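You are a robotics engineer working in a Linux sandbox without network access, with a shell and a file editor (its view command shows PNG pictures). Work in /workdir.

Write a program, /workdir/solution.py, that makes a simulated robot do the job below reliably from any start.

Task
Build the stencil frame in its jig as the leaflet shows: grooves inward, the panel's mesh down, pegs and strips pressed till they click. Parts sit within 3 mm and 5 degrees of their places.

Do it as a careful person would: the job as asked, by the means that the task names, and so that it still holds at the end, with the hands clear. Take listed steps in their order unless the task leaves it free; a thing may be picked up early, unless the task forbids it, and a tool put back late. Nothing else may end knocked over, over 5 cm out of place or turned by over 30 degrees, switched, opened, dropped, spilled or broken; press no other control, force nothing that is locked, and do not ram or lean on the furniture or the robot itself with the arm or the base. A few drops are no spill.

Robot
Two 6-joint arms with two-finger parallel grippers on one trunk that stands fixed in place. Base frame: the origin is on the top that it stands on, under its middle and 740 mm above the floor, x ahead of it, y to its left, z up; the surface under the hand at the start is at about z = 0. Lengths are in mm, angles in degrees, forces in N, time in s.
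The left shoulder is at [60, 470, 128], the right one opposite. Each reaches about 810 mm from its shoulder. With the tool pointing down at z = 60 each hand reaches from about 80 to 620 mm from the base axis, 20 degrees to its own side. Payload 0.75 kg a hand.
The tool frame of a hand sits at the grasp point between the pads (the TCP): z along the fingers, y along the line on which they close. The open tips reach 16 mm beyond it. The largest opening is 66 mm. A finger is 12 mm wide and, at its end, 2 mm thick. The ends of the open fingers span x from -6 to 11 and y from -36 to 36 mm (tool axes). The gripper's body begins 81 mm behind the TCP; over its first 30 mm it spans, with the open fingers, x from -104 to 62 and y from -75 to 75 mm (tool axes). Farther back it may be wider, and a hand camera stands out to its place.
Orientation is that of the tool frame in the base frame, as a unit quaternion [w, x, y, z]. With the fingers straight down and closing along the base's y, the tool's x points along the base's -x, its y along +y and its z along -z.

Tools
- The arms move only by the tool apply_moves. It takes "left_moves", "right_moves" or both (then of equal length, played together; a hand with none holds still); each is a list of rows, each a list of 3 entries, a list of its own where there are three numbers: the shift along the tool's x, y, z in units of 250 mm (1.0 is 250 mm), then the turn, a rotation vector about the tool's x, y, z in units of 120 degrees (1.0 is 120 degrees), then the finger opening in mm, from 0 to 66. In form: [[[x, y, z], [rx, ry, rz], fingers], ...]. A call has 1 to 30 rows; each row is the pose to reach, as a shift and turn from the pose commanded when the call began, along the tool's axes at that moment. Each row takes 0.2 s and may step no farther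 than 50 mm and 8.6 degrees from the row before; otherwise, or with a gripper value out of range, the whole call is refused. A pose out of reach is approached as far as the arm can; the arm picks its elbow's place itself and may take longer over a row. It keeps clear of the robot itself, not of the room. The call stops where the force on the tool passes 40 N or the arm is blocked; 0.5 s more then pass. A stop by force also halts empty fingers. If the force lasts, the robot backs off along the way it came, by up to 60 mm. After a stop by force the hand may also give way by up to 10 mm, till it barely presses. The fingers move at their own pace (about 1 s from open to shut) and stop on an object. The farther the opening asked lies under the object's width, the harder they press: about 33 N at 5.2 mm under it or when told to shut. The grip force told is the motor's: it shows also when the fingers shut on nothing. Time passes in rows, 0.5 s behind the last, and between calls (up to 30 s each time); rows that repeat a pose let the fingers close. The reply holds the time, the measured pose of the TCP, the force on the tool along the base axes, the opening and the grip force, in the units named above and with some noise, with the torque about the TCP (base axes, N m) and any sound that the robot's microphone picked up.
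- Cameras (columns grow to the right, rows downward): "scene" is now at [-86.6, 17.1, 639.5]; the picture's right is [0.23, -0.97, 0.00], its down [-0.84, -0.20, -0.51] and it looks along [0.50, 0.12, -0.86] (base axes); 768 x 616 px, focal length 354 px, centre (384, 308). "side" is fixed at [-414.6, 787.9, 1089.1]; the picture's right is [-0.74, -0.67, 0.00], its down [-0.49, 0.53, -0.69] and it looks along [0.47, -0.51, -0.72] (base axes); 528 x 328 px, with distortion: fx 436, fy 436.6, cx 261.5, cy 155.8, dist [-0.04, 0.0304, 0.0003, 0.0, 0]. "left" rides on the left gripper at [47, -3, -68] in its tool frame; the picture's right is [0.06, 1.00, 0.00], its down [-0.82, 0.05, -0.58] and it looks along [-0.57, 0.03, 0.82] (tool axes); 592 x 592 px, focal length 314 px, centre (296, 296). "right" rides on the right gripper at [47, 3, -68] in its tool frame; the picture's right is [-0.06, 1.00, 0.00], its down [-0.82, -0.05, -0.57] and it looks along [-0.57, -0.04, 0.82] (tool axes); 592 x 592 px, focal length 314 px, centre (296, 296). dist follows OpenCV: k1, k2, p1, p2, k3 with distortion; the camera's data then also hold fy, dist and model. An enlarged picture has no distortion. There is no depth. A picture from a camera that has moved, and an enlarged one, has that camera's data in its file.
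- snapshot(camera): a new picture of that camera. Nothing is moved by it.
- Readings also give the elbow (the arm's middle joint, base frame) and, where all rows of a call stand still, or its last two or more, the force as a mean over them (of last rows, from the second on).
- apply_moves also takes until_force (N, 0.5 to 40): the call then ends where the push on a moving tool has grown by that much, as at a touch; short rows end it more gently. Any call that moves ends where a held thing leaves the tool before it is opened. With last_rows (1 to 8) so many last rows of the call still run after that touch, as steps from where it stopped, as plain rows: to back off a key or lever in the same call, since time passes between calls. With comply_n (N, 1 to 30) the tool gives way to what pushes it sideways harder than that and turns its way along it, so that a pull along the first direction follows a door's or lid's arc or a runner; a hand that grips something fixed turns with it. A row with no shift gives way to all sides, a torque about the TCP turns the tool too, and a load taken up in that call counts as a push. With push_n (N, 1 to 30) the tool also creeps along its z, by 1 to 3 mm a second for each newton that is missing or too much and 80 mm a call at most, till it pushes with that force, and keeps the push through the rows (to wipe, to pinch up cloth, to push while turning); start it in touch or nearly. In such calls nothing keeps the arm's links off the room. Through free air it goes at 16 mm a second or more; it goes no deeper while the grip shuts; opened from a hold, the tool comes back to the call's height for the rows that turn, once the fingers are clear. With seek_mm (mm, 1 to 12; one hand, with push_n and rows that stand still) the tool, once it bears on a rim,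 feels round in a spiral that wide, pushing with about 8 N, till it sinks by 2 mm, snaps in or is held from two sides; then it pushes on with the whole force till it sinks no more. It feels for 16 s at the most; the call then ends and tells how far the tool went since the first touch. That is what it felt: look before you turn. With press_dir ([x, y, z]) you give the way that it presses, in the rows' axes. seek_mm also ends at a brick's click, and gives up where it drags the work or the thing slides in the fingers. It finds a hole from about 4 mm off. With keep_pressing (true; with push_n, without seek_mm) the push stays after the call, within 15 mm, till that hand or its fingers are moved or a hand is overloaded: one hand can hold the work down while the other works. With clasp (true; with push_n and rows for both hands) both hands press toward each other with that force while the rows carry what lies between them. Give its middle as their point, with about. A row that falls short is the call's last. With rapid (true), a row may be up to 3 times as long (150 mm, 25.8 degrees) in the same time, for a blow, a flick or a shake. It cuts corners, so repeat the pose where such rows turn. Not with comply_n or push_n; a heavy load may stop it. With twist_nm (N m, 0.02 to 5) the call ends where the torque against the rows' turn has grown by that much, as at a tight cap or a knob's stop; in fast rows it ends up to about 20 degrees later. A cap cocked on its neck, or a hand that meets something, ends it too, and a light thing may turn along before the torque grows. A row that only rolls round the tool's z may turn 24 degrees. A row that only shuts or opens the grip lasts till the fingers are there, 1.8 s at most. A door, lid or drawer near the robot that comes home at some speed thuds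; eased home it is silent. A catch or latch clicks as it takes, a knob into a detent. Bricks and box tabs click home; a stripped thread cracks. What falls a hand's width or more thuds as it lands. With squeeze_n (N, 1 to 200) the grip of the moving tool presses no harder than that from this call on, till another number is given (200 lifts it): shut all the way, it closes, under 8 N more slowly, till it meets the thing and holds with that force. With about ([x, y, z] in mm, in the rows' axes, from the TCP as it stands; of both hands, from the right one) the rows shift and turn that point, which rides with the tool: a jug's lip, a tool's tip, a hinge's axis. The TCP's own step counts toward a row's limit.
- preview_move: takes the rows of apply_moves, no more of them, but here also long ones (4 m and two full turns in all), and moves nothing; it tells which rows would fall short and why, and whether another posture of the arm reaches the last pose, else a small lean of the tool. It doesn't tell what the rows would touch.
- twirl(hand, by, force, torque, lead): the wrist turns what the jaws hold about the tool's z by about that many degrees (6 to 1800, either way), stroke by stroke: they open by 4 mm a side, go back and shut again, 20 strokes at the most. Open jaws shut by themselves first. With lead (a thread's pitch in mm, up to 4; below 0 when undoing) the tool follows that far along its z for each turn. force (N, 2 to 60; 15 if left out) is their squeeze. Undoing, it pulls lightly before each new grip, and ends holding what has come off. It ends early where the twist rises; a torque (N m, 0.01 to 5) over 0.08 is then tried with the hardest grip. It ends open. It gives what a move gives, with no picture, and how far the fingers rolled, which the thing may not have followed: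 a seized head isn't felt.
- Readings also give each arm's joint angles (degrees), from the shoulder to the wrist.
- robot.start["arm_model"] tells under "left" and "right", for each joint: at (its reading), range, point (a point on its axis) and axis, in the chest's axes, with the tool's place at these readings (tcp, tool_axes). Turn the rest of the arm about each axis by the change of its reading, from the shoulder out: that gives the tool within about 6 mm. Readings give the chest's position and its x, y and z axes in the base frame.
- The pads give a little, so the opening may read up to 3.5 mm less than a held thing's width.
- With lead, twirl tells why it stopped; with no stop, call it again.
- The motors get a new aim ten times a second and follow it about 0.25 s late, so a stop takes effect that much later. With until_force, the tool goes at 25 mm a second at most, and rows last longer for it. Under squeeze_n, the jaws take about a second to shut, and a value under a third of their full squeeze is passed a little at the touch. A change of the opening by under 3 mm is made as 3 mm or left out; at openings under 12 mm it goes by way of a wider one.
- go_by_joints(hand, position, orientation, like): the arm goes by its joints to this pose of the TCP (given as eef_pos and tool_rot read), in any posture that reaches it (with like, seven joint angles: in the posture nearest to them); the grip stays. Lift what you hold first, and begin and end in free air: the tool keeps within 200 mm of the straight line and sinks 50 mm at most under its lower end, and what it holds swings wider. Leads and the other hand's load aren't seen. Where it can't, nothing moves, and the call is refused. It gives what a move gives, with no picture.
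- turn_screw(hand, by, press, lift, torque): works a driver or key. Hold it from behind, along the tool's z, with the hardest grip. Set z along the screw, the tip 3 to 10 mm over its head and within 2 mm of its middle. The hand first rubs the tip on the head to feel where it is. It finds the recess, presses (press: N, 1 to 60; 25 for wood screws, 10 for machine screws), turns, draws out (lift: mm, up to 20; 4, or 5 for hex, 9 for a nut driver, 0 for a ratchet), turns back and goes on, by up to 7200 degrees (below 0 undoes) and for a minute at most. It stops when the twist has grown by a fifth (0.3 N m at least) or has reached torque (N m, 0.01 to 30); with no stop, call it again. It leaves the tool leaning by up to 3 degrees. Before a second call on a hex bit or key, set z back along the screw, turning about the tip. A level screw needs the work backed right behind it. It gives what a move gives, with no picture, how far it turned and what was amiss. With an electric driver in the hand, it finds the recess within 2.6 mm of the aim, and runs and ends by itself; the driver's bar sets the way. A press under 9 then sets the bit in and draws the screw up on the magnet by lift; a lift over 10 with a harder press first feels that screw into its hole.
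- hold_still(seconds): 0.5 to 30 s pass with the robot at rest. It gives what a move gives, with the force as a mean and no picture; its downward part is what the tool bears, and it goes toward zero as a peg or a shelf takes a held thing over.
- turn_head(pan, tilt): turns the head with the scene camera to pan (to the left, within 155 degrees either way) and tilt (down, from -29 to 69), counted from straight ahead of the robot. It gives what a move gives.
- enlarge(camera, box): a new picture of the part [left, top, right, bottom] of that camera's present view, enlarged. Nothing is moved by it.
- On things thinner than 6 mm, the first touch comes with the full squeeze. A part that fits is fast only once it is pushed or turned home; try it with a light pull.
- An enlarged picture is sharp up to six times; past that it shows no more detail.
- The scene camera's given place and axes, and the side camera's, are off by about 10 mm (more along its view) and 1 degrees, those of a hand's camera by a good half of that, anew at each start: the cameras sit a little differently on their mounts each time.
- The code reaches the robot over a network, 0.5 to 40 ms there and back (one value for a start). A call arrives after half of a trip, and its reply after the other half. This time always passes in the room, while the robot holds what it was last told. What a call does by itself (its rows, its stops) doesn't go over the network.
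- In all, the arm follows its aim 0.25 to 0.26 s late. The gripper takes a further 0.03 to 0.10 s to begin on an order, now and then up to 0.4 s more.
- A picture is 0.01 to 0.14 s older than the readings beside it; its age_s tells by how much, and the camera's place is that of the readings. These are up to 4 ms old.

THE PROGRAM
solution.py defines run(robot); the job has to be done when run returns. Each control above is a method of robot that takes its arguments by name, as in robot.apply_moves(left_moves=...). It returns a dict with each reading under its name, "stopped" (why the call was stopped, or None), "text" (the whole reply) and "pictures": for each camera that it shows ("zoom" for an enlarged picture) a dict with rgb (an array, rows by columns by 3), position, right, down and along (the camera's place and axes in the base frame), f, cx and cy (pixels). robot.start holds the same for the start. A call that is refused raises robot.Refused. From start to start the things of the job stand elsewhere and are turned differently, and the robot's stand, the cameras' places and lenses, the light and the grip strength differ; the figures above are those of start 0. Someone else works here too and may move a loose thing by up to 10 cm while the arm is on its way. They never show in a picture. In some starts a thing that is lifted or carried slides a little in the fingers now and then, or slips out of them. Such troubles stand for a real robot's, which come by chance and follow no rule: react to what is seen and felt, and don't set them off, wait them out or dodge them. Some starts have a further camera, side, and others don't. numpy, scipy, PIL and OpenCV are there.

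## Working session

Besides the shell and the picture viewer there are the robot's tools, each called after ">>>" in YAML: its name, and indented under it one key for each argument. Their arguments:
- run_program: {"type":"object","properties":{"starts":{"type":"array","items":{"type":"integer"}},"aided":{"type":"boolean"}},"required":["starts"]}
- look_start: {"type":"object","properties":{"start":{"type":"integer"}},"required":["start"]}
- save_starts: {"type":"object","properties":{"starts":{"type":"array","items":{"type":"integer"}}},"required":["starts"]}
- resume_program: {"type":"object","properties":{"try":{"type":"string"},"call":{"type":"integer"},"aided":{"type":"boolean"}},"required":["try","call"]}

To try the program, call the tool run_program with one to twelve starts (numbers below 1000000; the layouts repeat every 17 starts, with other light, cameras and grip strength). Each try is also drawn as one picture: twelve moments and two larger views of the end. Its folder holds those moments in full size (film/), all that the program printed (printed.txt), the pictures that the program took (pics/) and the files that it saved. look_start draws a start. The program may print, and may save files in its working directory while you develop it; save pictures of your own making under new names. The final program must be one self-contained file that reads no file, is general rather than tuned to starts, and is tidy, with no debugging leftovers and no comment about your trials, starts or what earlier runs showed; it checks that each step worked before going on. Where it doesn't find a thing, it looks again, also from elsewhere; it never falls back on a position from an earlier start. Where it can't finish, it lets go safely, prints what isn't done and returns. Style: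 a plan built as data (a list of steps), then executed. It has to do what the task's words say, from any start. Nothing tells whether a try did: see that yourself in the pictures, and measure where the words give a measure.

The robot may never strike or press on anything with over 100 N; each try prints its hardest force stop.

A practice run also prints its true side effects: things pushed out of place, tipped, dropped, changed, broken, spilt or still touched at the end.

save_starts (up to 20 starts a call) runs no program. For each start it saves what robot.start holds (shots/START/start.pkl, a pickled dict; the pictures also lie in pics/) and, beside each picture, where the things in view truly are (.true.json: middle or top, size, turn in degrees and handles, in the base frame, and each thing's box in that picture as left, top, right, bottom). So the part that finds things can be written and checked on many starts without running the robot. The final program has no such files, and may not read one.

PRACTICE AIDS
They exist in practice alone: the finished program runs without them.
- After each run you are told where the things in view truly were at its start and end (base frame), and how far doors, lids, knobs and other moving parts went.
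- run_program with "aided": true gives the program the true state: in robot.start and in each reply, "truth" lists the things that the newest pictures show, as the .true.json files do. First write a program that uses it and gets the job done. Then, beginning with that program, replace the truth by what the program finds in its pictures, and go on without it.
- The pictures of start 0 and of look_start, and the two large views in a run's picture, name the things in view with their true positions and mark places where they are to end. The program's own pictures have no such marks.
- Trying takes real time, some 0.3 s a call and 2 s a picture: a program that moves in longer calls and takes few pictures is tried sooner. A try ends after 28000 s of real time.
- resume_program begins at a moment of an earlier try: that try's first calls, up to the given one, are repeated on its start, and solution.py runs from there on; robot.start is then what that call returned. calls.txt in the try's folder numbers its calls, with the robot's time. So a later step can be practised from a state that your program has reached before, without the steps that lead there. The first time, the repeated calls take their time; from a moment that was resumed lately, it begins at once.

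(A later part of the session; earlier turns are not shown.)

```bash
cd /workdir && python3 dev/final.py && cat src/0_head.py src/l_cell.py src/m_plan.py
```

```text
2654 lines; longest 148
unused local panel_guesses {'bodies'}
unused local slot_guesses {'bodies'}
unused local stick_guesses {'bodies'}
undefined set()
import collections
import contextlib
import functools
import itertools
import math

import cv2
import numpy as np
from scipy.optimize import linprog
from scipy.spatial import ConvexHull
from scipy.spatial.transform import Rotation
# ---------------------------------------------------------------- the robot and what it knows

IN_ITS_PLACE = {False: (3, 3, 0.2, 0.2, 0.2, 2), True: (1, 1, 4, 2, 2, 1)}      # how far off a large and a small part may be


class Cell:
    """Both hands, the head camera and all that is known about the table."""

    def __init__(self, robot):
        self.robot = robot
        self.hands = [Hand(robot, name) for name in ('left', 'right')]
        self.parts = []
        self.phantoms = []          # parts that were not found again from close by
        self.mishaps = []           # where things went wrong
        self.base = None            # the poses of the robot's base and of its head camera in the jig's frame
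        self.head = None
        self.overview = None        # the head's latest view of the table
        self.calibrated = []
        self.inspected = False
        self.rng = np.random.default_rng(1)

    def other(self, hand):
        return self.hands[hand is self.hands[0]]

    # -- what is where

    def lying(self, but=None):
        return [p for p in self.parts if p is not but and all(p is not h.held for h in self.hands)]

    def loose(self, kind=None):
        return [p for p in self.lying() if p.place is None and kind in (None, p.kind)]

    def seated(self, kind=None):
        return [p for p in self.parts if p.place is not None and kind in (None, p.kind)]

    def fast(self, part):
        """Whether a part has clicked, or is held by one that has."""
        return part.place is not None and any(p.home and (p is part or part.kind not in SMALL and part.touches(p, 3)) for p in self.parts)

    def unseat(self, part):
        """Counts a part as loose again, and with it those that rest on it."""
        for above in self.seated():
            if ORDER.index(above.kind) > ORDER.index(part.kind) and above.touches(part, 3) and not self.fast(above):
                self.unseat(above)
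        part.place = None

    def doubt(self, part):
        """Forgets a part that may have been seen in error."""
        self.parts.remove(part)
        self.phantoms.append(part)

    def credible(self, part):
        """Whether a part is well seen, and neither at the foot of an arm nor where two were seen in error."""
        return (part.score > SURE[part.kind] and not around(part.pose[:3, 3] * (1, 1, 0), [(PEDESTALS, self.base)], 4)
                and sum(p.kind == part.kind and part.overlaps(p) for p in self.phantoms) < 2)

    def bodies(self, but=None):
        return self.scenery + [p.body for p in self.lying(but)]

    def room(self, but=None):
        return Room(self.fixed.plus(p.body for p in self.lying(but)), self.posts)

    def ground(self, but=None):
        """What loose parts may lie on."""
        bodies = [p.body for p in self.lying(but) if p.place is not None or p.kind not in SMALL]
        return Terrain().plus(self.station + bodies).grown(-3)

    def mishaps_near(self, part):
        return sum(norm(point - part.pose[:3, 3]) < 20 for point in self.mishaps)

    # -- getting about

    @staticmethod
    def parked(hand):
        return hand.nominal.joints(pose(rot_z(15 * hand.side) @ DOWN, (311, 537 * hand.side, 300)))

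    def beside(self, hand):
        """The other hand's forearm, gripper and load."""
        other = self.other(hand)
        elbow, wrist, tool = other.arm.chain(other.q)
        load = [(other.held.shape, tool @ inverse(other.grip))] if other.held else []
        return [(FOREARM_SHAPE, pose(least_turn(UP, wrist - elbow), elbow))] + other.gripper() + load

    def draw_back(self, hand, rest=0):
        """Takes a hand back along its fingers, as far as its joints and the tall things let it."""
        path = np.array([hand.q, *itertools.takewhile(lambda q: joint_room(q) > -5, hand.line(hand.tool @ back(STAND_BACK), 13))])
        beside = self.room().for_arm(hand.arm, path, hand.opening)[1]
        hand.follow(path[np.cumprod(beside >= min(beside[0], 0)) > 0], rest)

    def travel(self, hand, goal, rest=0):
        """Takes a hand to a posture, clear of the table, the other hand and its load; higher if it meets something."""
        if joint_room(goal) < -3:
            raise Trouble(f'the {hand.name} arm cannot reach there')
        detours = [hand.nominal.joints(pose(rot_z(-50 * hand.side) @ DOWN, (280, 230 * hand.side, 280))), self.parked(hand)]
        for least_lift in (0, 35, 70):
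            hand.make_sure()
            rows = route(hand, goal, self.room(), self.beside(hand), detours, least_lift)
            if rows is None:
                way_out = into_the_open(hand, self.room(), self.beside(hand), self.rng)
                say('    OPEN', hand.name, len(way_out))
                if not way_out or not hand.follow(way_out):
                    break
                rows = route(hand, goal, self.room(), self.beside(hand), detours, least_lift)
            if rows is None:
                break
            if hand.follow(rows, rest) and np.abs(hand.q - goal).max() < 4:
                return hand.make_sure()
            hand.sure = False
        raise Trouble(f'the {hand.name} arm found no clear way')

    def park(self, hand):
        """Takes a hand out of the way; the other one first, if that bars it."""
        try:
            if np.abs(hand.q - self.parked(hand)).max() > 4:
                self.travel(hand, self.parked(hand))
        except Trouble:
            for each in (self.other(hand), hand):
                self.travel(each, self.parked(each))

    def outlooks(self, hand, marks, nearest, farthest, upward=0.0):
        """Postures, well over the table, whose camera has one of some marks in the middle of its view or so far up in it."""
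        room, reach = self.room(), self.rng.uniform(nearest, farthest, 1500)
        tools = np.array([pose(turn(np.r_[self.rng.normal(0, 24, 2), 0]) @ rot_z(self.rng.uniform(0, 360)) @ DOWN) for _ in reach])
        cameras = tools @ hand.arm.mount
        sight = cameras[:, :3, :3] @ unit((0, -upward, 1))
        tools = shifted(tools, self.rng.choice(marks, len(reach)) - cameras[:, :3, 3] - sight * reach[:, None])
        postures = hand.arm.joints(tools)
        good = np.flatnonzero((joint_room(postures) > 8) & (sight[:, 2] < -0.6))
        good = good[(room.for_fingers(tools[good], WIDE, 45) > 55) & (room.for_arm(hand.arm, postures[good], WIDE).min(0) > 65)
                    & (room.wider(45).clearance(carry(tools[good], PALM_SKIN)) > 40)]
        return postures[good], reach[good], -sight[good, 2]

    # -- looking over the table

    def head_picture(self):
        """An enlarged picture of the part of the head camera's view that shows the table."""
        low, high = np.clip([self.table_pixels.min(0), self.table_pixels.max(0)], 0, self.head_size)
        counts = np.ceil((high - low) / self.head_size * 3.6).astype(int)
        tile = np.ceil(self.head_size * ((high - low + 4 * counts) / counts / self.head_size).max())
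        xs, ys = (np.linspace(a, b - side, n).clip(0, size - side) for a, b, side, n, size in zip(low, high, tile, counts, self.head_size))
        boxes = [np.r_[x, y, (x, y) + tile].astype(int).tolist() for y in ys for x in xs]
        return stitched([self.robot.enlarge(camera='scene', box=box)['pictures']['zoom'] for box in boxes])

    def head_view(self):
        for hand in self.hands:
            self.park(hand)
        view = View(self.head_picture(), self.head, tint=self.head_tint)
        self.follow_jig(view)
        return view

    def stand(self, base, board, table):
        """Takes note of where the robot, the board and the table's backdrop stand in the jig's frame."""
        self.station = STATION[:2] + [(RACKS, board), (BOARD, board)]
        self.scenery = self.station[:3] + [(BACKDROP, table), (PEDESTALS, base)]
        self.fixed = Terrain().plus(self.station)
        self.posts = [(BACKDROP, table), (POLE, base)] + [(KEEP_OUT, base @ pose(at=SHOULDER * (1, h.side, 0))) for h in self.hands]
        for hand in self.hands:
            hand.arm = Arm(hand.side, base, hand.arm.errors)
        self.base, self.board, self.table = base, board, table

    def follow_jig(self, view):
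        """The jig can slide on the board, and the board on the table; in the jig's frame, all else then moves."""
        jig, board, parts = self.station[:2], self.station[2:], [p.body for p in self.lying()]
        move, board_move = inverse(slid(view, jig, board + parts)), slid(view, board, jig + parts)
        for part in self.loose():
            if not JIG.covers(part.pose[:3, 3]):
                on_board = BOARD.covers(carry(inverse(self.board), part.pose[:3, 3]))
                part.pose = move @ (board_move if on_board else ORIGIN) @ part.pose
        view.camera = self.head = move @ self.head
        self.stand(move @ self.base, move @ board_move @ self.board, move @ self.table)
        for hand in self.calibrated:
            hand.sightings = [(q, move @ camera, covariance) for q, camera, covariance in hand.sightings]
            hand.arm = calibrated(hand.arm, hand.sightings)

    def find_jig(self):
        """Takes the arms out of the view, and finds the jig and the parts."""
        for hand in self.hands:
            hand.anchor(self.parked(hand))
        for pan, tilt in ((0, 52), (0, 44), (20, 52), (-20, 52)):
            self.robot.turn_head(pan=pan, tilt=tilt)
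            whole = View(self.robot.snapshot(camera='scene')['pictures']['scene'])
            self.head_size = whole.size
            self.table_pixels = whole.pixels([(x, y, 20) for x, y in ((40, 430), (200, 660), (750, 660)) for y in (y, -y)])
            picture = self.head_picture()
            station = find_station(picture)
            if station:
                break
        else:
            raise Trouble('the jig is not to be seen')
        base, camera = station
        self.head_tint = colour_cast([View(picture, camera)])
        self.head = fit_camera(View(picture, camera, tint=self.head_tint), STATION, [], 1.5)[0]
        self.stand(base, ORIGIN, ORIGIN)
        self.survey(View(picture, self.head, tint=self.head_tint))

    def still_there(self, part, view):
        """Whether a view shows a part where it is thought to be."""
        bodies = self.bodies(part)
        if part.place is None:
            ground = self.ground(part)
            again = or_freely(rated(part.kind, part.pose, [view], bodies, 2, ground), part.pose, [view], bodies, 2, ground)
        else:
            again = rated(part.kind, part.pose, [view], bodies, 2, sigma=IN_ITS_PLACE[part.kind in SMALL])
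        say('    there', part.kind, part.place, again.score, gap(part.pose, again.pose))
        return again.score > 0.8 * SURE[part.kind] and norm(gap(again.pose, part.pose)[:3]) < 5.5

    def open_places(self, kind):
        """The places for a kind of part that are empty and ready for it."""
        ready = all(len(self.seated(k)) == KIT[k] for k in MADE_BY[kind])
        return [i for i in range(KIT[kind]) if ready and all(p.place != i for p in self.seated(kind))]

    def take_in(self, part):
        """Adds a part that has been found; as seated, if it lies in a place."""
        for index, turned in itertools.product(self.open_places(part.kind), alike(part.kind)):
            place = PLACES[part.kind][index] @ turned
            aside, height = off_place(part.shape, part.pose, place)
            if part.pose[2, 2] > 0.996 and (aside < 4.5 and height < 10 if part.kind in SMALL else aside < 2.5 and height < 3.5):
                part.place = index
                part.pose = nudged(place, gap(place, part.pose) * ((1, 1, 1, 0, 0, 0) if part.kind in SMALL else (1, 1, 0, 0, 0, 1)))
                break
        self.parts.append(part)

    def seek(self, view, kinds):
        """Adds the parts of some kinds that a view shows in their places or elsewhere."""
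        for kind, index in [(k, i) for k in kinds if k in SMALL for i in self.open_places(k)]:
            part = rated(kind, shifted(PLACES[kind][index], 3 * UP), [view], self.bodies(), 3, sigma=IN_ITS_PLACE[True])
            if part.score > 0.45 and sum(p.kind == kind for p in self.parts) < KIT[kind] and not any(map(part.overlaps, self.parts)):
                self.take_in(part)
        for part in sorted(search(view, kinds, self.parts, self.ground(), self.scenery, self.credible), key=lambda p: ORDER.index(p.kind)):
            self.take_in(part)

    def survey(self, view):
        """Keeps the parts that a view of the whole table still shows, and seeks the others in it."""
        self.overview = view
        unsure = self.loose() + [p for p in self.seated() if p.kind not in SMALL and not self.fast(p)]
        for part in [p for p in unsure if not self.still_there(p, view)]:
            self.unseat(part)
            self.parts.remove(part)
        for kinds in (BARS + ('panel',), ('strip',), ('peg',)):
            self.seek(view, kinds)
        say('  survey', len(self.seated()), [(p.kind, p.pose[:3, 3].round().astype(int).tolist(), round(float(p.score), 2)) for p in self.loose()])

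    def look_around(self, kind):
        """Seeks a part with the hands' cameras, from over every stretch of the table; first where something last went wrong."""
        spots = carry(self.base, [(x, y, 10) for x in (110, 270, 430, 590) for y in np.linspace(-550, 550, 7)])
        last, known = self.mishaps[-1] if self.mishaps else np.zeros(3), len(self.parts)
        for spot in spots[np.argsort(norm(spots - last, axis=1))]:
            hand = min(self.hands, key=lambda h: norm(h.arm.foot[:3, 3] - spot))
            postures, _, steepness = self.outlooks(hand, [spot], 230, 290, 0.4)
            if len(postures):
                self.park(self.other(hand))
                hand.asked = WIDE
                self.travel(hand, postures[np.argmin(np.abs(postures - hand.q).max(1) / 400 - steepness)], 3)
                view = hand.picture()
                self.sight(hand, [view], 3)
                self.seek(view, [kind])
                say('  around', spot, len(self.loose(kind)))
                if len(self.parts) > known:
                    return
        raise Trouble(f'a {kind} is nowhere to be seen')

    # -- calibration

    def calibration_postures(self, hand, count):
        """Postures, as unlike each other as can be, from which the camera sees the jig; the first from afar."""
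        marks = np.array([(0, 0, 30), (-hand.side * 110, 70, 30), (-hand.side * 110, -70, 30), (hand.side * 90, 0, 30)])
        postures, reach, steepness = self.outlooks(hand, marks, 190, 340)
        chosen, spread = [postures[np.argmax(reach + 400 * steepness)]], np.array([20, 20, 30, 35, 25, 70])
        while len(chosen) < count:
            chosen.append(postures[norm((postures[:, None] - chosen) / spread, axis=2).min(1).argmax()])
        ordered = [chosen.pop(0)]
        while chosen:
            ordered.append(chosen.pop(np.abs(chosen - ordered[-1]).max(1).argmin()))
        return ordered

    def sight(self, hand, views, reach, afresh=False):
        """Adds what some views show of the station to the hand's calibration, and corrects the views by it."""
        others = [p.body for p in self.lying()]
        for view in views:
            fits = [fit_camera(view, self.station, others, reach)]
            if afresh and support(fits[0][2]) < 0.55:
                view.camera = aimed(view)
                for wider in (2 * reach, reach):
                    fits.append(fit_camera(view, self.station, others, wider))
                    view.camera = fits[-1][0]
            camera, covariance, traces = max(fits, key=lambda fit: support(fit[2]))
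            if support(traces) > 0.42 and sum(t.count for t in traces) > 40:
                hand.sightings.append((view.posture, camera, covariance))
        if hand.sightings:
            hand.arm = calibrated(hand.arm, hand.sightings)
        for view in views:
            view.camera = hand.arm.tool(view.posture) @ hand.arm.mount

    def calibrate(self, hand):
        """Measures how an arm and its camera are really built."""
        views, hand.sightings = [], []
        for q in self.calibration_postures(hand, 9):
            self.travel(hand, q)
            views.append(hand.picture())
        for reach in (8, 6, 4, 2):
            afresh, hand.sightings = len(hand.sightings) < 6, []
            self.sight(hand, views, 8 if afresh else reach, afresh)
            say('  calibrated', hand.name, len(hand.sightings))
        if len(hand.sightings) < 6:
            hand.arm = Arm(hand.side, self.base)
            raise Trouble(f'the {hand.name} camera cannot make out the jig')
        hand.tint = colour_cast(views)
        self.calibrated.append(hand)
        self.park(hand)
# ---------------------------------------------------------------- where the parts go, and by which hands

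LET_GO = {'long bar': 1.3, 'short bar': 1.3, 'peg': 5, 'panel': 10, 'strip': 3}     # height over its place at which a part is left


def free_places(cell, kind):
    return [i for i in cell.open_places(kind) if not any(Part(kind, PLACES[kind][i]).overlaps(p) for p in cell.loose())]


def seating(cell, kind, hand, grips, widths, room, leeway=0):
    """For each free place and each grip, the cost of setting the part down there and the opening to let it go."""
    return {i: standing(hand, shifted(PLACES[kind][i], LET_GO[kind] * UP) @ grips, widths, room, leeway) for i in free_places(cell, kind)}


def finishing(cell, kind, room):
    """For each hand and grasp, the least cost of seating a part."""
    grasps, out = GRASPS[kind], {}
    for hand in cell.hands:
        costs = [costs for costs, _ in seating(cell, kind, hand, grasps.grips, grasps.widths, room).values()]
        out[hand] = grasps.best_alike(np.min(costs + [np.inf + grasps.costs], 0))
    return out


def attitudes(cell, part):
    """The poses by which a part may be taken, with their costs: a tilted strip rights itself between the pads."""
    at = part.pose
    if part.kind == 'peg':
        axis = at[:3, 2]
        level = unit(np.cross(UP if abs(axis[2]) < 0.9 else X, axis))
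        return [(pose(np.c_[np.cross(level, axis), level, axis], at[:3, 3]), 0)]
    racked = at[2, 2] > 0.9 and norm(carry(inverse(cell.board), at[:3, 3])[:2] - RACK_SLOTS, axis=1).min() < 6
    rolls = (0, 10, -10, 20, -20) if part.kind == 'strip' and not racked else (0,)
    return [(at @ pose(at=4.5 * Z) @ pose(rot_x(roll)) @ pose(at=-4.5 * Z), abs(roll) / 5) for roll in rolls]


def first_holds(cell, part, leeway=0):
    """The cost, the number of the grasp and the hold for each way of picking a part up; shuffled where that has failed."""
    grasps, room, out = GRASPS[part.kind], cell.room(part), []
    poses, extras = zip(*attitudes(cell, part))
    for hand in cell.hands:
        costs, openings = np.moveaxis([standing(hand, at @ grasps.grips, grasps.widths, room, leeway) for at in poses], 1, 0)
        costs = costs + np.array(extras)[:, None] + grasps.costs + leeway
        costs += cell.mishaps_near(part) * (cell.rng.uniform(0, 2) + cell.rng.uniform(0, 2, len(grasps.costs)))
        out += [(costs[k, i], i, Hold(hand, grasps.grips[i], grasps.widths[i], openings[k, i], poses[k]))
                for i, k in enumerate(costs.argmin(0)) if np.isfinite(costs[k, i])]
    return out if out or leeway else first_holds(cell, part, LEEWAY)


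def plan_pick(cell, part, onward):
    """The first hold on a lying part: one from which it can go on to a place, if that is wanted and possible."""
    room, firsts = cell.room(part), first_holds(cell, part)
    if not firsts:
        raise Trouble(f'there is no way to take a {part.kind}')
    if onward:
        finish = finishing(cell, part.kind, room)
        _, holds = chain_of_holds(part.kind, [(c, finish[hold.hand][i], hold) for c, i, hold in firsts], finish, cell.hands, room)
        say('  pick', part.kind, part.pose[:3, 3], 'tilt', angle_between(part.pose[:3, 2], UP), 'cost', _, [(h.hand.name, float(h.width), float(h.opening), round(angle_between((h.at @ h.grip)[:3, 2], -UP))) for h in holds or ()])
        if holds:
            return holds[0]
    return min(firsts, key=lambda first: first[0])[2]


def covered(cell, part):
    """Whether another part lies on this one."""
    return cell.room(part).terrain.clearance(carry(part.pose, part.shape.skin(5))) < -4 and any(
        other.pose[2, 3] > part.pose[2, 3] + 2 and other.touches(part, 2) for other in cell.loose())


def next_part(cell, kind):
    """The part to take next: any that strays in the jig, else the easiest of a kind, else one that is in its way."""
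    def effort(part):
        return min((cost for cost, _, _ in first_holds(cell, part)), default=np.inf) + 6 * covered(cell, part) + 3 * cell.mishaps_near(part)

    strays = [p for p in cell.loose() if (np.abs(carry(p.pose, p.shape.skin(10))[:, :2]) < (131, 101)).all(1).any()]
    for parts in (strays, cell.loose(kind)):
        efforts = [effort(p) for p in parts]
        if np.isfinite(efforts).any():
            return parts[np.argmin(efforts)]
    nearest = [p for p in cell.loose() if any(p is not w and p.touches(w, 25) for w in cell.loose(kind)) and np.isfinite(effort(p))]
    if not nearest:
        for part in cell.loose(kind):
            cell.doubt(part)
        raise Trouble(f'there is no way to take a {kind}')
    return min(nearest, key=effort)


def resting_place(cell, hand):
    """A pose of the tool, and an opening, at which the part in a hand can be let go just over a bare spot of the table."""
    part, room, rng, count = hand.held, cell.room(), cell.rng, 12000
    turns = np.array([rot_z(yaw) @ RESTING[part.kind][i] @ rot_z(roll * (part.kind == 'peg')) @ hand.grip[:3, :3] for yaw, roll, i
                      in zip(*rng.uniform(0, 360, (2, count)), rng.integers(len(RESTING[part.kind]), size=count))])
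    turns[::2] = Rotation.from_rotvec(rng.normal(0, 0.3, (count // 2, 3))).as_matrix() @ turns[::2]
    tools = np.tile(ORIGIN, (count, 1, 1))
    spots = rng.uniform((130, -150, 0), (600, 550, 0), (count, 3)) * (1, hand.side, 1)
    tools[:, :3, :3], tools[:, :3, 3] = turns, carry(cell.base, spots)
    tools = tools[tools[:, 2, 2] < -0.4]
    skins = carry(tools @ inverse(hand.grip), part.shape.skin(8))
    under = room.terrain.clearance(skins)
    lift = np.maximum(1.5 - under, 1 - room.for_fingers(tools, hand.width + 14, 4))
    uneven = [(room.wider(-m).clearance(skins[:, :, None]) - room.wider(m).clearance(skins[:, :, None])).max(1) > 1 for m in (14, 24, 35)]
    bare = ~uneven[0] & (skins[..., 2].min(1) - under < BOARD_TOP + 1)
    tools, fall = shifted(tools, lift[:, None] * UP)[bare], (under + lift)[bare]
    costs, openings = standing(hand, tools, np.full(len(tools), hand.width), room)
    costs += 3 * np.sum(uneven, 0)[bare]
    poses = tools @ inverse(hand.grip)
    costs += fall / 2 + np.array([oddness(part.kind, at) for at in poses]) / 3 + 3 * (poses[:, 2, 2] < 0.9) * (part.kind != 'peg')
    costs[distance_from(room.posts, carry(poses, part.shape.box)) < 70] = np.inf
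    costs += norm(carry(inverse(cell.base), poses[:, :3, 3])[:, :2] - (300, 0), axis=1) / 150
    if not np.isfinite(costs).any():
        raise Trouble(f'there is no room to put a {part.kind} down')
    return tools[costs.argmin()], openings[costs.argmin()]
```

```bash
cd /workdir && cat src/n_watch.py src/p_job.py
```

```text
# ---------------------------------------------------------------- close looks with the hands' cameras

CAMERA_DOUBT = (0.6, 0.6, 0.6, 0.15, 0.15, 0.15)
IN_FINGERS = np.array([3, 0.5, 3, 3, 8, 1.5])       # how far a part may be from where it is thought to be held
ON_ITS_OWN = np.array([2, 2, 3, 4, 4, 3])           # the same for one that has been let go
CLEARLY_SEEN = {'long bar': 0.65, 'short bar': 0.65, 'panel': 0.65, 'strip': 0.65, 'peg': 0.6}


def bars_in_jig(cell, but=None):
    return [p for p in cell.seated() if p is not but and p.kind in BARS]


def check_bars(cell, tolerance):
    """Counts the bar that is farthest from its place as loose again, if that is too far and no peg holds it."""
    offsets = {p: off_place(p.shape, p.pose, PLACES[p.kind][p.place])[0] for p in bars_in_jig(cell) if not cell.fast(p)}
    say('    bars', [round(float(x), 1) for x in offsets.values()])
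    if max(offsets.values(), default=0) > tolerance:
        bar = max(offsets, key=offsets.get)
        cell.unseat(bar)
        raise Trouble(f'a {bar.kind} has been pushed out of its place')


def place_of(cell, kind, index, makers=None):
    """A place, moved along with the bars that make it."""
    at = PLACES[kind][index]
    bars = [p for p in bars_in_jig(cell) if p.kind in (makers or MADE_BY[kind])]
    if kind in SMALL:
        bars = [min(bars, key=lambda p: p.shape.distance(carry(inverse(p.pose), at[None, :3, 3]))[0])]
    steps = np.array([gap(at, bar.pose @ inverse(PLACES[bar.kind][bar.place]) @ at) for bar in bars] or [np.zeros(6)])
    step = steps.mean(0) * (1, 1, 0, 0, 0, 1)
    if kind == 'short bar':
        step[5] = -math.degrees((steps[0, 0] - steps[1, 0]) / (bars[0].pose[1, 3] - bars[1].pose[1, 3]))
    return nudged(at, step)


class Look:
    """Pictures of one part by one or both hands, fitted together with the jig and the bars in it."""

    def __init__(self, cell, part, hands, zoom=1):
        self.part, self.hands = part, hands
        self.views = [hand.picture(zoom if i else 1) for i, hand in enumerate(hands)]
        for hand, view in zip(hands, self.views):
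            view.hiding += [(shape, inverse(view.camera) @ at, 2.0) for shape, at in cell.other(hand).gripper()]
        by_jig = np.abs(hands[0].tool[:2, 3]).max() < 170 and hands[0].tool[2, 3] < 125
        self.marks = [CORNERS, JIG] if by_jig else []
        self.bars = bars_in_jig(cell, part) if by_jig else []
        self.others = [p.body for p in cell.lying(part) if p not in self.bars and norm(p.pose[:2, 3]) < 300]

    def arrange(self, x, guess, pivot, held):
        """The poses of the part, the cameras and the bars for some parameters."""
        count = 6 + 6 * len(self.views)
        cameras = [nudged(view.camera, step) for view, step in zip(self.views, x[6:count].reshape(-1, 6))]
        at = pivot @ nudged(ORIGIN, x[:6]) @ inverse(pivot) @ guess
        bars = [nudged(bar.pose, np.array([a, b, 0, 0, 0, c])) for bar, (a, b, c) in zip(self.bars, x[count:].reshape(-1, 3))]
        return cameras[0] @ inverse(self.views[0].camera) @ at if held else at, cameras, bars

    def fit(self, guess, pivot, doubt, reach, held):
        """The share of the part's edges that are found near a guess, whether the jig is amiss, and the poses."""
        def layout(x):
            at, cameras, bars = self.arrange(x, guess, pivot, held)
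            things = [(self.part.shape, at)] + [(b.shape, p) for b, p in zip(self.bars, bars)] + [(s, ORIGIN) for s in self.marks]
            entries = []
            for view, eye in zip(self.views, inverse(np.array(cameras))):
                seen = [(shape, eye @ p, 0.5) for shape, p in things + self.others]
                entries += [(view, *seen[i][:2], seen[:i] + seen[i + 1:] + view.hiding) for i in range(len(things))]
            return entries

        x, _, traces = solve(layout, np.r_[doubt, CAMERA_DOUBT * len(self.views), (0.7, 0.7, 0.4) * len(self.bars)], reach)
        own = traces[::len(traces) // len(self.views)]
        rest = [t for t in traces if t not in own]
        say('    fit', x[:6], [(t.count, round(support([t]), 2)) for t in own], 'cam', np.abs(x[6:9]).max(), 'rest', sum(t.count for t in rest), support(rest), show(traces))
        amiss = sum(t.count for t in rest) > 100 and support(rest) < 0.25
        return (support(own) * min(1, sum(t.count for t in own) / 30), amiss, *self.arrange(x, guess, pivot, held))

    def best(self, guesses, pivot, doubt, held):
        """Tries guesses till one fits well, and keeps what the best of them tells. Gives its score."""
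        fits = []
        for guess, reach in guesses:
            fits.append(self.fit(guess, pivot, doubt, reach, held))
            if fits[-1][0] > CLEARLY_SEEN[self.part.kind]:
                break
        score, self.jig_amiss, at, cameras, bars = max(fits, key=lambda fit: fit[0])
        self.frames = {hand: view.camera @ inverse(camera) for hand, view, camera in zip(self.hands, self.views, cameras)}
        if score > SURE[self.part.kind] * 0.8:
            self.part.pose = at
            for bar, found in zip(self.bars, () if self.jig_amiss else bars):
                bar.pose = found
        return score

    def check_jig(self):
        if self.jig_amiss:
            raise Trouble('the jig is not where it was')


def watch_held(cell, hand, helper=None, grips=(), zoom=1):
    """Measures how a part lies in the fingers. Gives, for each hand, the move from true poses to those to send it to."""
    part = hand.held
    look = Look(cell, part, [hand] + [helper] * bool(helper), zoom)
    pivot = hand.tool @ pose(at=PINCH)
    guesses = [(hand.tool @ inverse(grip), 2.5) for grip in (hand.grip, *grips)]
    guesses += [(guesses[0][0] @ pose(rot_x(180), 9 * UP), 2.5)] * (part.kind == 'strip' and helper is not None)      # the other way up
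    guesses += [(pivot @ pose(rot_y(angle)) @ inverse(pivot) @ guesses[0][0], 6) for angle in (0, 14, -14, 30, -30)]
    if look.best(guesses, pivot, IN_FINGERS, True) <= SURE[part.kind] * 0.8:
        raise Trouble(f'the {part.kind} is not in the fingers as it should be')
    hand.grip = inverse(look.frames[hand] @ part.pose) @ hand.tool
    look.check_jig()
    return look.frames


def watch_seated(cell, part, hands):
    """Measures where a part has come to lie in the frame."""
    guesses = [(part.pose, 2.5), (part.pose, 6), (shifted(part.pose, 6 * UP), 8)]
    look = Look(cell, part, hands)
    if look.best(guesses, part.pose, ON_ITS_OWN, False) <= SURE[part.kind] * 0.8:
        raise Trouble(f'the {part.kind} is not to be seen in its place')
    look.check_jig()


def made_out(cell, part, view):
    """A loose part as a close view shows it. From above a strip looks the same either way up; the head's view tells."""
    bodies, ground = cell.bodies(part), cell.ground(part)
    seen = rated(part.kind, part.pose, [view], bodies, 4, ground)
    if part.kind in SMALL or part.kind in BARS and seen.score < 0.75:
        others = outline_guesses(view, part.kind, part.pose[:3, 3], bodies) if part.kind in SMALL else rolled(part.pose)
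        seen = best_of(part.kind, [seen.pose] + others, [view], bodies, ground, cell.overview)
    return or_freely(seen, part.pose, [view], bodies, 4, ground)


def watch_lying(cell, hand, part):
    """Measures from close by where a loose part lies."""
    view = hand.picture()
    cell.sight(hand, [view], 2.5)
    seen = made_out(cell, part, view)
    say('    lying', part.kind, gap(part.pose, seen.pose), seen.score, show(fit_pose(part.shape, seen.pose, [view], cell.bodies(part), .3, [.01] * 6)[1]))
    if seen.score < SURE[part.kind] or any(seen.overlaps(p) for p in cell.lying(part)):
        cell.doubt(part)
        raise Trouble(f'a {part.kind} is no longer where it was')
    part.pose = min(seen.pose @ alike(part.kind), key=lambda at: norm(gap(at, part.pose)[3:]))


def viewpoints(cell, helper, hand, point):
    """Postures, the best first, from which one hand's camera sees a point under the other hand from the side."""
    rng, count = np.random.default_rng(3), 6000
    cameras = np.tile(ORIGIN, (count, 1, 1))
    cameras[:, :3, :3] = (rotations(2, rng.uniform(0, 360, count)) @ rotations(1, rng.uniform(108, 155, count))
                          @ rotations(2, rng.uniform(0, 360, count)))
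    sight, reach, tool, room = cameras[:, :3, 2], rng.uniform(150, 450, count), hand.tool, cell.room()
    cameras[:, :3, 3] = point - sight * reach[:, None]
    postures = helper.arm.joints(cameras @ inverse(helper.arm.mount))
    own = unit(point - (tool @ hand.arm.mount)[:3, 3])
    costs = reach / 90 + 4 * (sight @ own) ** 2 - 1.5 * sight[:, 2] + np.where(joint_room(postures) > 8, 0, np.inf)
    ranking = np.argsort(costs + np.abs(postures - helper.q).max(1) / 150)[:np.isfinite(costs).sum()]
    shapes = [shape for shape, _ in hand.gripper()]
    bodies = cell.beside(helper) + [(shape, tool @ back(way)) for shape in shapes for way in (-10, STAND_BACK)]
    marks = carry(inverse(tool), point + np.array([(x, y, z) for x in (-4, 4) for y in (-4, 4) for z in (-5, 6)]))

    def in_sight(i):
        return hand.held.kind not in SMALL or not any(shape.hides(marks, carry(inverse(tool), cameras[i, :3, 3]), 1).any() for shape in shapes)

    for first in range(0, len(ranking), 100):
        order = ranking[first:first + 100]
        order = order[(room.for_travel(helper, postures[order], bodies).min(0) > 28) & (arms_apart(helper, postures[order], hand, hand.q) > 140)]
        yield from postures[list(itertools.islice(filter(in_sight, order), 1))]


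def stand_by(cell, hand, point):
    """Brings the other hand to where it can watch a point under a hand. Gives the hands that can see it."""
    helper = cell.other(hand)
    helper.asked = WIDE
    for posture in itertools.islice(viewpoints(cell, helper, hand, point), 3):
        with contextlib.suppress(Trouble):
            cell.travel(helper, posture, 3)
            say('    helper', norm(point - (helper.tool @ helper.arm.mount)[:3, 3]))
            return [hand, helper]
    say('    NO HELPER')
    if np.abs(helper.q - cell.parked(helper)).max() > 4:
        cell.travel(helper, cell.parked(helper))
    return [hand]
# ---------------------------------------------------------------- the job

Step = collections.namedtuple('Step', 'name action done')
PATIENCE = 14       # how often a step is begun before the job is given up


def free_hands(cell):
    """After a trouble: empties both hands and takes them out of the way."""
    for hand in cell.hands:
        part, hand.held, hand.learnt = hand.held, None, np.zeros((2, 6))
        if part:
            hand.set_fingers(0, 4)
            if hand.opening > 2:
                hand.held, hand.width = part, hand.opening
            else:
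                cell.parts.remove(part)
                cell.mishaps.append(hand.tool[:3, 3] * (1, 1, 0))
    for hand in sorted(cell.hands, key=lambda h: h.held is not None):
        if hand.held:
            with contextlib.suppress(Trouble):
                watch_held(cell, hand)
            set_down(cell, hand)
        elif cell.room().for_travel(hand, hand.q[None], cell.beside(hand)).min() < 15:
            cell.draw_back(hand)
        cell.park(hand)


def inspect(cell):
    """With both hands clear, looks whether everything is still in its place; the pegs hardly show from the head."""
    view = cell.head_view()
    for part in cell.parts:
        if part.kind != 'peg' and not cell.still_there(part, view):
            print(f'A {part.kind} cannot be made out in its place.')
    cell.inspected = True


def build_plan(cell):
    """The steps in the leaflet's order, each with the test of whether it is done."""
    plan = [Step('find the jig and the parts', cell.find_jig, lambda: cell.base is not None)]
    plan += [Step(f'calibrate the {hand.name} arm', functools.partial(cell.calibrate, hand), lambda h=hand: h in cell.calibrated)
             for hand in cell.hands]
    for kind, count in KIT.items():
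        for number in range(1, count + 1):
            plan.append(Step(f'seat {kind} {number}', functools.partial(fit_part, cell, kind),
                             lambda k=kind, n=number: len(cell.seated(k)) >= n))
            if kind in SMALL:
                plan.append(Step(f'press {kind} {number} till it clicks', functools.partial(press_part, cell, kind),
                                 lambda k=kind, n=number: sum(p.home for p in cell.seated(k)) >= n))
    return plan + [Step('clear the hands and look the frame over', functools.partial(inspect, cell), lambda: cell.inspected)]


def execute(cell, plan):
    """Always does the first step that isn't done; after a trouble it first frees the hands and looks again."""
    begun, troubled = collections.Counter(), False
    while (step := next((s for s in plan if not s.done()), None)) and begun[step] < PATIENCE:
        try:
            if troubled:
                free_hands(cell)
                cell.survey(cell.head_view())
                troubled = False
            else:
                say('STEP', step.name, cell.robot.n, cell.robot.clock)
                begun[step] += 1
                step.action()
        except Exception as trouble:
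            print(f'{step.name}: {trouble}')
            say('TROUBLE', step.name, trouble, cell.robot.n, blame(trouble))
            begun[step] += troubled
            troubled = cell.base is not None


def run(robot):
    cell = Cell(robot)
    plan = build_plan(cell)
    execute(cell, plan)
    undone = [step.name for step in plan if not step.done()]
    for _ in range(3 if undone and cell.base is not None else 0):
        with contextlib.suppress(Trouble, robot.Refused):
            free_hands(cell)
            break
    print('Not done: ' + '; '.join(undone) if undone else 'The frame is built.')
```

```bash
cd /workdir && cat src/o_skill.py
```

```text
# ---------------------------------------------------------------- picking, passing, seating and pressing

ENTRY = {'long bar': 9, 'short bar': 10, 'peg': 18, 'panel': 15, 'strip': 9}     # height over its place at which a part goes in
SLACK = {'long bar': (0.7, 0.7, 1.5, 0.8, 0.8, 0.35), 'short bar': (0.5, 0.5, 1.5, 0.7, 0.7, 0.4),
         'peg': (0.6, 0.6, 1.8, 2.5, 2.5, 8), 'panel': (0.6, 0.6, 1.8, 0.9, 0.9, 0.35), 'strip': (0.5, 0.5, 1.6, 1.5, 1.5, 0.8)}
REACHING = (1.0, 1.0, 1.0, 2.5, 2.5, 2.5)
LAYING = (0.33, 0.33, 1.0, 0.6, 0.6, 0.16)
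AROUND = [(0, 0), (0, 0), (0, 0), (0.6, 0.6), (-0.6, -0.6), (0.6, -0.6), (-0.6, 0.6), (0, 0)]
NUDGES = {**dict.fromkeys(KIT, AROUND),     # where a part is tried, along and across its place; a short bar clear of the shoulders
          'short bar': [(along, -2.2) for along in (0, 0, 0.7, -0.7, 1.3, -1.3, 0.3, -0.3)]}
WELL_LAID = {'long bar': (1.2, 2.5), 'short bar': (1.9, 2.5), 'panel': (3.5, 3.5)}      # how far aside and how high a corner may end
AHEAD = (0, 0.7)        # a peg is left so far beyond its place: pressing draws it toward the robot
FORCES = (5, 9, 13, 17, 21, 25, 29, 33)


def reach_for(hand, goal, kind):
    """Brings the open fingers round a part, along their length."""
    if hand.slide(goal @ back(18), 15):
        hand.settle(goal @ back(18), PINCH, np.multiply(REACHING, (1.3, 1.3, 3, 1, 1, 1)), 3)
    left = hand.settle(goal, PINCH, REACHING, 6) if hand.sure and hand.slide(goal, 7, 1) else math.inf
    say('    reach', left, gap(goal @ pose(at=PINCH), hand.tool @ pose(at=PINCH)))
    if left > (3 if kind in SMALL else 5):
        raise Trouble('something is in the way of the fingers')


def close_on(hand, part, hold):
    hand.set_fingers(0, 2)
    say('    close', hold.width, hand.opening, hand.reply[hand.name + '_grasp_force'])
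    if not max(hold.width - 5, 1) < hand.opening < hold.width + 3:
        hand.set_fingers(hold.opening)
        raise Trouble(f'the fingers missed a {part.kind}')
    hand.held, hand.width = part, hand.opening


def centred(hand, at, hold):
    """The grip on a part that was at a pose, once the pads have drawn it into line between them."""
    step = gap(ORIGIN, inverse(at @ hold.grip @ pose(at=PINCH)) @ hand.tool @ pose(at=PINCH)) * (1, 0, 1, 0, 1, 0)
    return hold.grip @ pose(at=PINCH) @ nudged(ORIGIN, step) @ pose(at=-PINCH)


def wring_out(hand, middle):
    """Draws a standing peg out of its seat, turning it to and fro: it may sit so tight that it would lift the board."""
    start, risen = hand.tool, 0

    def turned(angles, heights):
        return hand.arm.joints(np.array([pose(rot_z(a), middle + h * UP) @ pose(at=-middle) @ start for a, h in zip(angles, heights)]))

    def limit(angles):
        postures = turned(angles, 0 * angles + 8)
        fine = (joint_room(postures) > 1) & (np.abs(np.diff(np.vstack([hand.q, postures]), axis=0)).max(1) < 25)
        return np.r_[0, angles][np.cumprod(fine).sum()]

    ends = [0] + [limit(np.arange(5, 61, 5) * way) for way in (-1, 1)] * 6
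    for first, last in zip(ends, ends[1:]):
        steps = np.linspace(0, 1, abs(last - first) // 7 + 2)[1:]
        hand.follow(turned(first + steps * (last - first), risen + steps * 2))
        risen = min(risen + 2, hand.tool[2, 3] - start[2, 3] + 3)
        say('    wring', last, risen, hand.tool[2, 3] - start[2, 3], hand.reply[hand.name + '_ft_force'], hand.opening)
        if risen > 13:
            break
    hand.follow(turned(np.linspace(last, 0, 10), np.linspace(risen, risen + 3, 10)))


def pick_up(cell, part, onward):
    """Takes a loose part and lifts it. Gives the hand that holds it."""
    for _ in range(4):
        hold = plan_pick(cell, part, onward)
        hand = hold.hand
        cell.park(cell.other(hand))
        hand.asked = float(hold.opening)
        cell.travel(hand, hand.arm.joints(hold.at @ hold.grip @ back(STAND_BACK)), 3)
        before = [at for at, _ in attitudes(cell, part)]
        watch_lying(cell, hand, part)
        now = [at for at, _ in attitudes(cell, part)]
        if len(now) == len(before):
            at = now[np.argmin([norm(b - hold.at) for b in before])]
            costs, openings = standing(hand, np.array([at @ hold.grip]), np.array([hold.width]), cell.room(part), LEEWAY)
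            if np.isfinite(costs[0]) and norm(gap(at, hold.at) / (6, 6, 6, 10, 10, 10)) < 1:
                break
    else:
        raise Trouble(f'a {part.kind} cannot be made out')
    hand.asked = float(openings[0])
    reach_for(hand, shifted(at @ hold.grip, shortfall(cell.room(part), at @ hold.grip, hold.width, hand.asked) * UP), part.kind)
    grip, as_it_lay = centred(hand, at, hold), inverse(part.pose) @ hand.tool
    close_on(hand, part, hold)
    hand.grip = grip
    if part.kind == 'peg' and part.pose[2, 2] > 0.95 and cell.room(part).wider(7).clearance(carry(part.pose, [(0, 0, -15)])) < -3:
        wring_out(hand, part.pose[:3, 3])
    hand.slide(shifted(hand.tool, 30 * UP), 10, 2)
    watch_held(cell, hand, grips=[as_it_lay] if part.kind == 'strip' else [])
    return hand


def hand_over(cell, giver, hold):
    """Passes a part to the other hand, unless a close look shows that the two grips don't go together."""
    part, taker = giver.held, hold.hand
    cell.park(taker)
    cell.travel(giver, giver.arm.joints(hold.at @ giver.grip))
    taker.asked = float(hold.opening)
    cell.travel(taker, taker.arm.joints(giver.tool @ inverse(giver.grip) @ hold.grip @ back(STAND_BACK)), 3)
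    at = watch_held(cell, giver, taker)[taker] @ part.pose
    if not np.isfinite(passing(giver.grip, giver.width, hold.grip[None], [hold.width], 1.0)[0]):
        return
    try:
        reach_for(taker, at @ hold.grip, part.kind)
        grip = centred(taker, at, hold)
        close_on(taker, part, hold)
    except Trouble as trouble:
        print(f'passing a {part.kind}: {trouble}')
        cell.draw_back(taker, 2)
        watch_held(cell, giver, taker)
        return
    taker.grip, giver.held = grip, None
    giver.set_fingers(giver.width + TAKING_ROOM + 2, 1)
    cell.draw_back(giver, 2)
    watch_held(cell, taker, giver)


def set_down(cell, hand):
    """Lays the part in a hand on a bare spot of the table."""
    tool, opening = resting_place(cell, hand)
    say('  set down', hand.held.kind, (tool @ inverse(hand.grip))[:3, 3], (tool @ inverse(hand.grip))[2, :3])
    cell.park(cell.other(hand))
    cell.travel(hand, hand.arm.joints(shifted(tool, 35 * UP)))
    hand.slide(tool, 6, 1)
    let_go(cell, hand, opening)


def let_go(cell, hand, opening):
    hand.held.pose, hand.held = hand.tool @ inverse(hand.grip), None
    hand.set_fingers(opening, 1)
    cell.draw_back(hand, 3)


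def height_over(hand, place):
    """How far the part in a hand is above a place."""
    return (hand.tool @ inverse(hand.grip))[2, 3] - place[2, 3]


def foot_of(hand):
    """The middle of the held part's underside, in the tool's axes."""
    return carry(inverse(hand.grip), hand.held.shape.low * Z)


def enter(hand, place):
    """Lines a part up just over its place and lowers it gently. Gives how deep it went in; -inf if it was blocked."""
    kind, foot = hand.held.kind, foot_of(hand)
    q = hand.arm.joints(shifted(place, (ENTRY[kind] - 0.5) * UP) @ hand.grip)
    down = np.array([0, -1 / hand.arm.slopes(q, foot)[2, 1], 0, 0, 0, 0])      # the shoulder alone lowers it most exactly
    hover = hand.arm.tool(q - 3.5 * down)
    hand.slide(hover, 6)
    left = hand.settle(hover, foot, SLACK[kind]) if hand.sure else math.inf
    say('    hover', left, gap(hover @ pose(at=foot), hand.tool @ pose(at=foot)))
    if not np.isfinite(left):
        hand.sure = False
        return -math.inf
    hand.ease(down * (height_over(hand, place) - ENTRY[kind] + 5), 4)
    say('    enter', height_over(hand, place) - ENTRY[kind], gap(place, hand.tool @ inverse(hand.grip)), carry(hand.tool, foot)[:2] - place[:2, 3])
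    return ENTRY[kind] - height_over(hand, place)


def push_in(hand, place, height):
    """Pushes a peg or a strip in, down to a height over its place. Tells whether it went."""
    foot = foot_of(hand)
    lowest = place[2, 3] + hand.held.shape.low[2] + height + 1
    tool = shifted(place, min(height_over(hand, place), 8) * UP) @ hand.grip
    return carry(hand.tool, foot)[2] < lowest or hand.bear_down(tool, foot, FORCES[:4], lowest, 3) < lowest or hand.clicked


def pin(hand, hole, place, height):
    """Takes a peg from the upper bar's hole on into the lower one's, and draws both bars into line with it."""
    foot, over = foot_of(hand), shifted(hole, 11.5 * UP) @ hand.grip
    hand.slide(over, 3)
    dbg = hand.settle(over, foot, SLACK['peg'], 5)
    say('    lower', dbg, gap(over @ pose(at=foot), hand.tool @ pose(at=foot)))
    if height_over(hand, hole) > 14.2 or not push_in(hand, hole, height):
        return False
    say('    pinned', gap(place, hand.tool @ inverse(hand.grip))[:3])
    hand.settle(shifted(place, np.r_[AHEAD, height_over(hand, place)]) @ hand.grip, foot, SLACK['peg'], 4)
    say('    drawn', gap(place, hand.tool @ inverse(hand.grip))[:3])
    return True


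def seat(cell, hand, index, turned, opening):
    """Puts the part in a hand into a place and lets it go; keeps it if it has turned too far in the fingers for that."""
    part, kind, room = hand.held, hand.held.kind, cell.room()
    over = shifted(place_of(cell, kind, index) @ turned, (ENTRY[kind] + 7) * UP)
    cell.park(cell.other(hand))
    cell.travel(hand, hand.arm.joints(shifted(over, 18 * UP) @ hand.grip))
    hand.slide(over @ hand.grip, 10, 3)
    watchers, hand.clicked = stand_by(cell, hand, over[:3, 3] + (part.shape.low[2] - 1) * UP), False

    def aim():
        """Looks. Gives the place as the hand has to be sent to it: by the bars, by the long bars alone, and by the jig."""
        frame = watch_held(cell, *watchers, zoom=2 if kind in SMALL else 1)[hand]
        return frame @ [place_of(cell, kind, index), place_of(cell, kind, index, BARS[:1]), PLACES[kind][index]] @ turned

    def level_in(place):
        """Whether all of the part has gone in; one end may hang on the rim while the other turns in the fingers."""
        say('    level', off_place(part.shape, hand.tool @ inverse(hand.grip), place)[1] - LET_GO[kind])
        return off_place(part.shape, hand.tool @ inverse(hand.grip), place)[1] < LET_GO[kind] + 4.5

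    def lay(place, height):
        hand.slide(shifted(place, (height + 0.7) * UP) @ hand.grip, 4, 3)
        place = aim()[0]
        if not level_in(place):
            return False
        dbg = hand.settle(shifted(place, height * UP) @ hand.grip, foot_of(hand), np.multiply(LAYING, 2 if kind == 'panel' else 1), 14)
        say('    lay', dbg, gap(shifted(place, height * UP), hand.tool @ inverse(hand.grip)), height)
        return True

    for nudge in NUDGES[kind] @ PLACES[kind][index][:3, :2].T:
        place, lower, proper = aim()
        check_bars(cell, 3.6)
        lowest = shifted(place, LET_GO[kind] * UP) @ hand.grip
        if not np.isfinite(standing(hand, lowest[None], np.array([hand.width]), room, 2 * LEEWAY)[0][0]):
            say('    TURNED')
            return
        height = LET_GO[kind] + shortfall(room, lowest, hand.width, opening)
        depth = enter(hand, shifted(place, nudge))
        blocked = not hand.sure
        if kind == 'peg':
            went = depth > 2.5 and pin(hand, shifted(lower, nudge), proper, height)
        elif kind == 'strip':
            went = depth > 0.5 and push_in(hand, shifted(place, nudge), height) and (hand.clicked or level_in(aim()[0]))
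        else:
            went = depth > min(2.5, ENTRY[kind] - height - 1) and lay(place, height)
        if went:
            break
        hand.slide(shifted(hand.tool, -height_over(hand, over) * UP), 5, 3)
        if blocked:
            raise Trouble(f'something is in the way of a {kind}')
        hand.make_sure()
    else:
        check_bars(cell, 1.3)
        raise Trouble(f'a {kind} will not go in')
    left_at = LET_GO[kind] if kind in SMALL and not hand.clicked else 0
    part.place, part.home = index, hand.clicked and kind in SMALL
    try:
        let_go(cell, hand, opening)
    finally:
        part.pose = shifted((PLACES[kind][index] if kind == 'peg' else place_of(cell, kind, index)) @ turned, left_at * UP)
    if kind not in SMALL:
        check_seated(cell, part, part.pose, watchers)


def check_seated(cell, part, place, watchers):
    """Counts a bar or the panel as loose again unless it lies flat and well enough for what follows."""
    watch_seated(cell, part, watchers)
    aside, height = off_place(part.shape, part.pose, place)
    say('    seated', aside, height, gap(place, part.pose))
    if aside > WELL_LAID[part.kind][0] + 0.3 * part.tries or height > WELL_LAID[part.kind][1]:
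        part.tries += 1
        cell.unseat(part)
    else:
        part.pose = nudged(place, gap(place, part.pose) * (1, 1, 0, 0, 0, 1))


def bring(cell, part):
    """Takes a part that is in a hand to a free place, from hand to hand if need be."""
    for _ in range(6):
        hand = next(h for h in cell.hands if h.held)
        room, turns = cell.room(), alike(part.kind)
        ways = seating(cell, part.kind, hand, turns @ hand.grip, np.full(len(turns), hand.width), room, LEEWAY)
        cost, index, k = min(((costs.min(), index, costs.argmin()) for index, (costs, _) in ways.items()), default=(np.inf, 0, 0))
        start = Hold(hand, hand.grip, hand.width, None, None)
        keeping = cost - (8 if part.kind == 'panel' else 2)     # a part that is passed on may slip, the panel above all
        _, holds = chain_of_holds(part.kind, [(0, keeping, start)], finishing(cell, part.kind, room), cell.hands, room)
        say('  plan', hand.name, cost, _, index, holds and [(h.hand.name, float(h.width), round(angle_between(h.grip[:3, 2], -UP))) for h in holds])
        if holds is None:
            break
        if len(holds) > 1:
            hand_over(cell, hand, holds[1])
        else:
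            seat(cell, hand, index, turns[k], ways[index][1][k])
            if not hand.held:
                return
    raise Trouble(f'a {part.kind} cannot be brought to its place')


def fit_part(cell, kind):
    """Fetches a part of a kind and seats it, or else clears away one that is in the way."""
    if not cell.loose(kind):
        seated = len(cell.seated(kind))
        cell.survey(cell.head_view())
        if not cell.loose(kind) and len(cell.seated(kind)) == seated:
            cell.look_around(kind)
        if not cell.loose(kind):
            return
    part = next_part(cell, kind)
    origin = part.pose[:3, 3]
    try:
        hand = pick_up(cell, part, part.kind == kind)
    except Trouble:
        cell.mishaps.append(origin)
        raise
    if part.kind == kind:
        bring(cell, part)
    else:
        set_down(cell, hand)


def pressing_pose(cell, point, noise):
    """The hand, and the pose of its tool, that can best press down on a point with shut fingers."""
    tools = np.array([pose(turn(rot_z(way) @ X * lean) @ rot_z(yaw) @ DOWN) for yaw in range(0, 360, 30)
                      for lean in range(0, 41, 10) for way in range(0, 360 if lean else 1, 30)])
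    ends = carry(tools, [(x, y, 16) for x in (-1.45, 8.45) for y in (-2.1, 2.1)])
    lowest = ends[..., 2] < ends[..., 2].min(1, keepdims=True) + 0.4
    tools = shifted(tools, point - (ends * lowest[..., None]).sum(1) / lowest.sum(1, keepdims=True))
    room, ways = cell.room(), []
    for hand in cell.hands:
        costs = standing(hand, shifted(tools, 9 * UP), np.zeros(len(tools)), room)[0] + 8 * (1 + tools[:, 2, 2])
        costs += np.nan_to_num(np.abs(hand.arm.joints(tools) - hand.q).max(1)) / 100 + cell.rng.uniform(0, noise)
        ways.append((costs.min(), hand, tools[costs.argmin()]))
    cost, hand, tool = min(ways, key=lambda way: way[0])
    if not np.isfinite(cost):
        raise Trouble('neither hand can press there')
    return hand, tool


def press_part(cell, kind):
    """Presses a peg or a strip down till it clicks."""
    part = next(p for p in cell.seated(kind) if not p.home)
    along = (0, 14, -14)[part.tries % 3] * (kind == 'strip')
    top = carry(part.pose, (along, 0, part.shape.high[2]))
    home = PLACES[kind][part.place][2, 3] + part.shape.high[2]
    hand, tool = pressing_pose(cell, top, 3 * part.tries)
    tip = carry(inverse(tool), top)
    cell.park(cell.other(hand))
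    hand.asked, hand.clicked = 0.0, False
    cell.travel(hand, hand.arm.joints(shifted(tool, 25 * UP)))
    hand.slide(shifted(tool, 4 * UP), 10)
    hand.settle(shifted(tool, 4 * UP), tip, (1, 1, 2, 4, 4, 8), 4)
    proud = hand.bear_down(tool, tip, FORCES, home - 4, 6) - home
    say('    pressed', hand.clicked, proud)
    part.tries += 3 if kind == 'strip' and proud > 7.5 else 1
    part.home = hand.clicked or part.tries > 2 and -1 < proud < (2 if kind == 'strip' else 1.3)
    if part.home:
        part.pose = shifted(part.pose, (home - top[2]) * UP)
    hand.slide(shifted(hand.tool, 25 * UP), 12)
    if not part.home:
        look_again(cell, hand, part)
        raise Trouble(f'a {kind} has not clicked')


def look_again(cell, hand, part):
    """Finds out what has become of a part that did not click. After three tries, or one on the rim, it is to come out again."""
    hand.set_fingers(WIDE, 4)
    cell.parts.remove(part)
    cell.mishaps.append(part.pose[:3, 3])
    watch_seated(cell, part, [hand])
    part.place = None
    cell.take_in(part)
    if part.tries > 2:
        part.place, part.tries = None, 0
```

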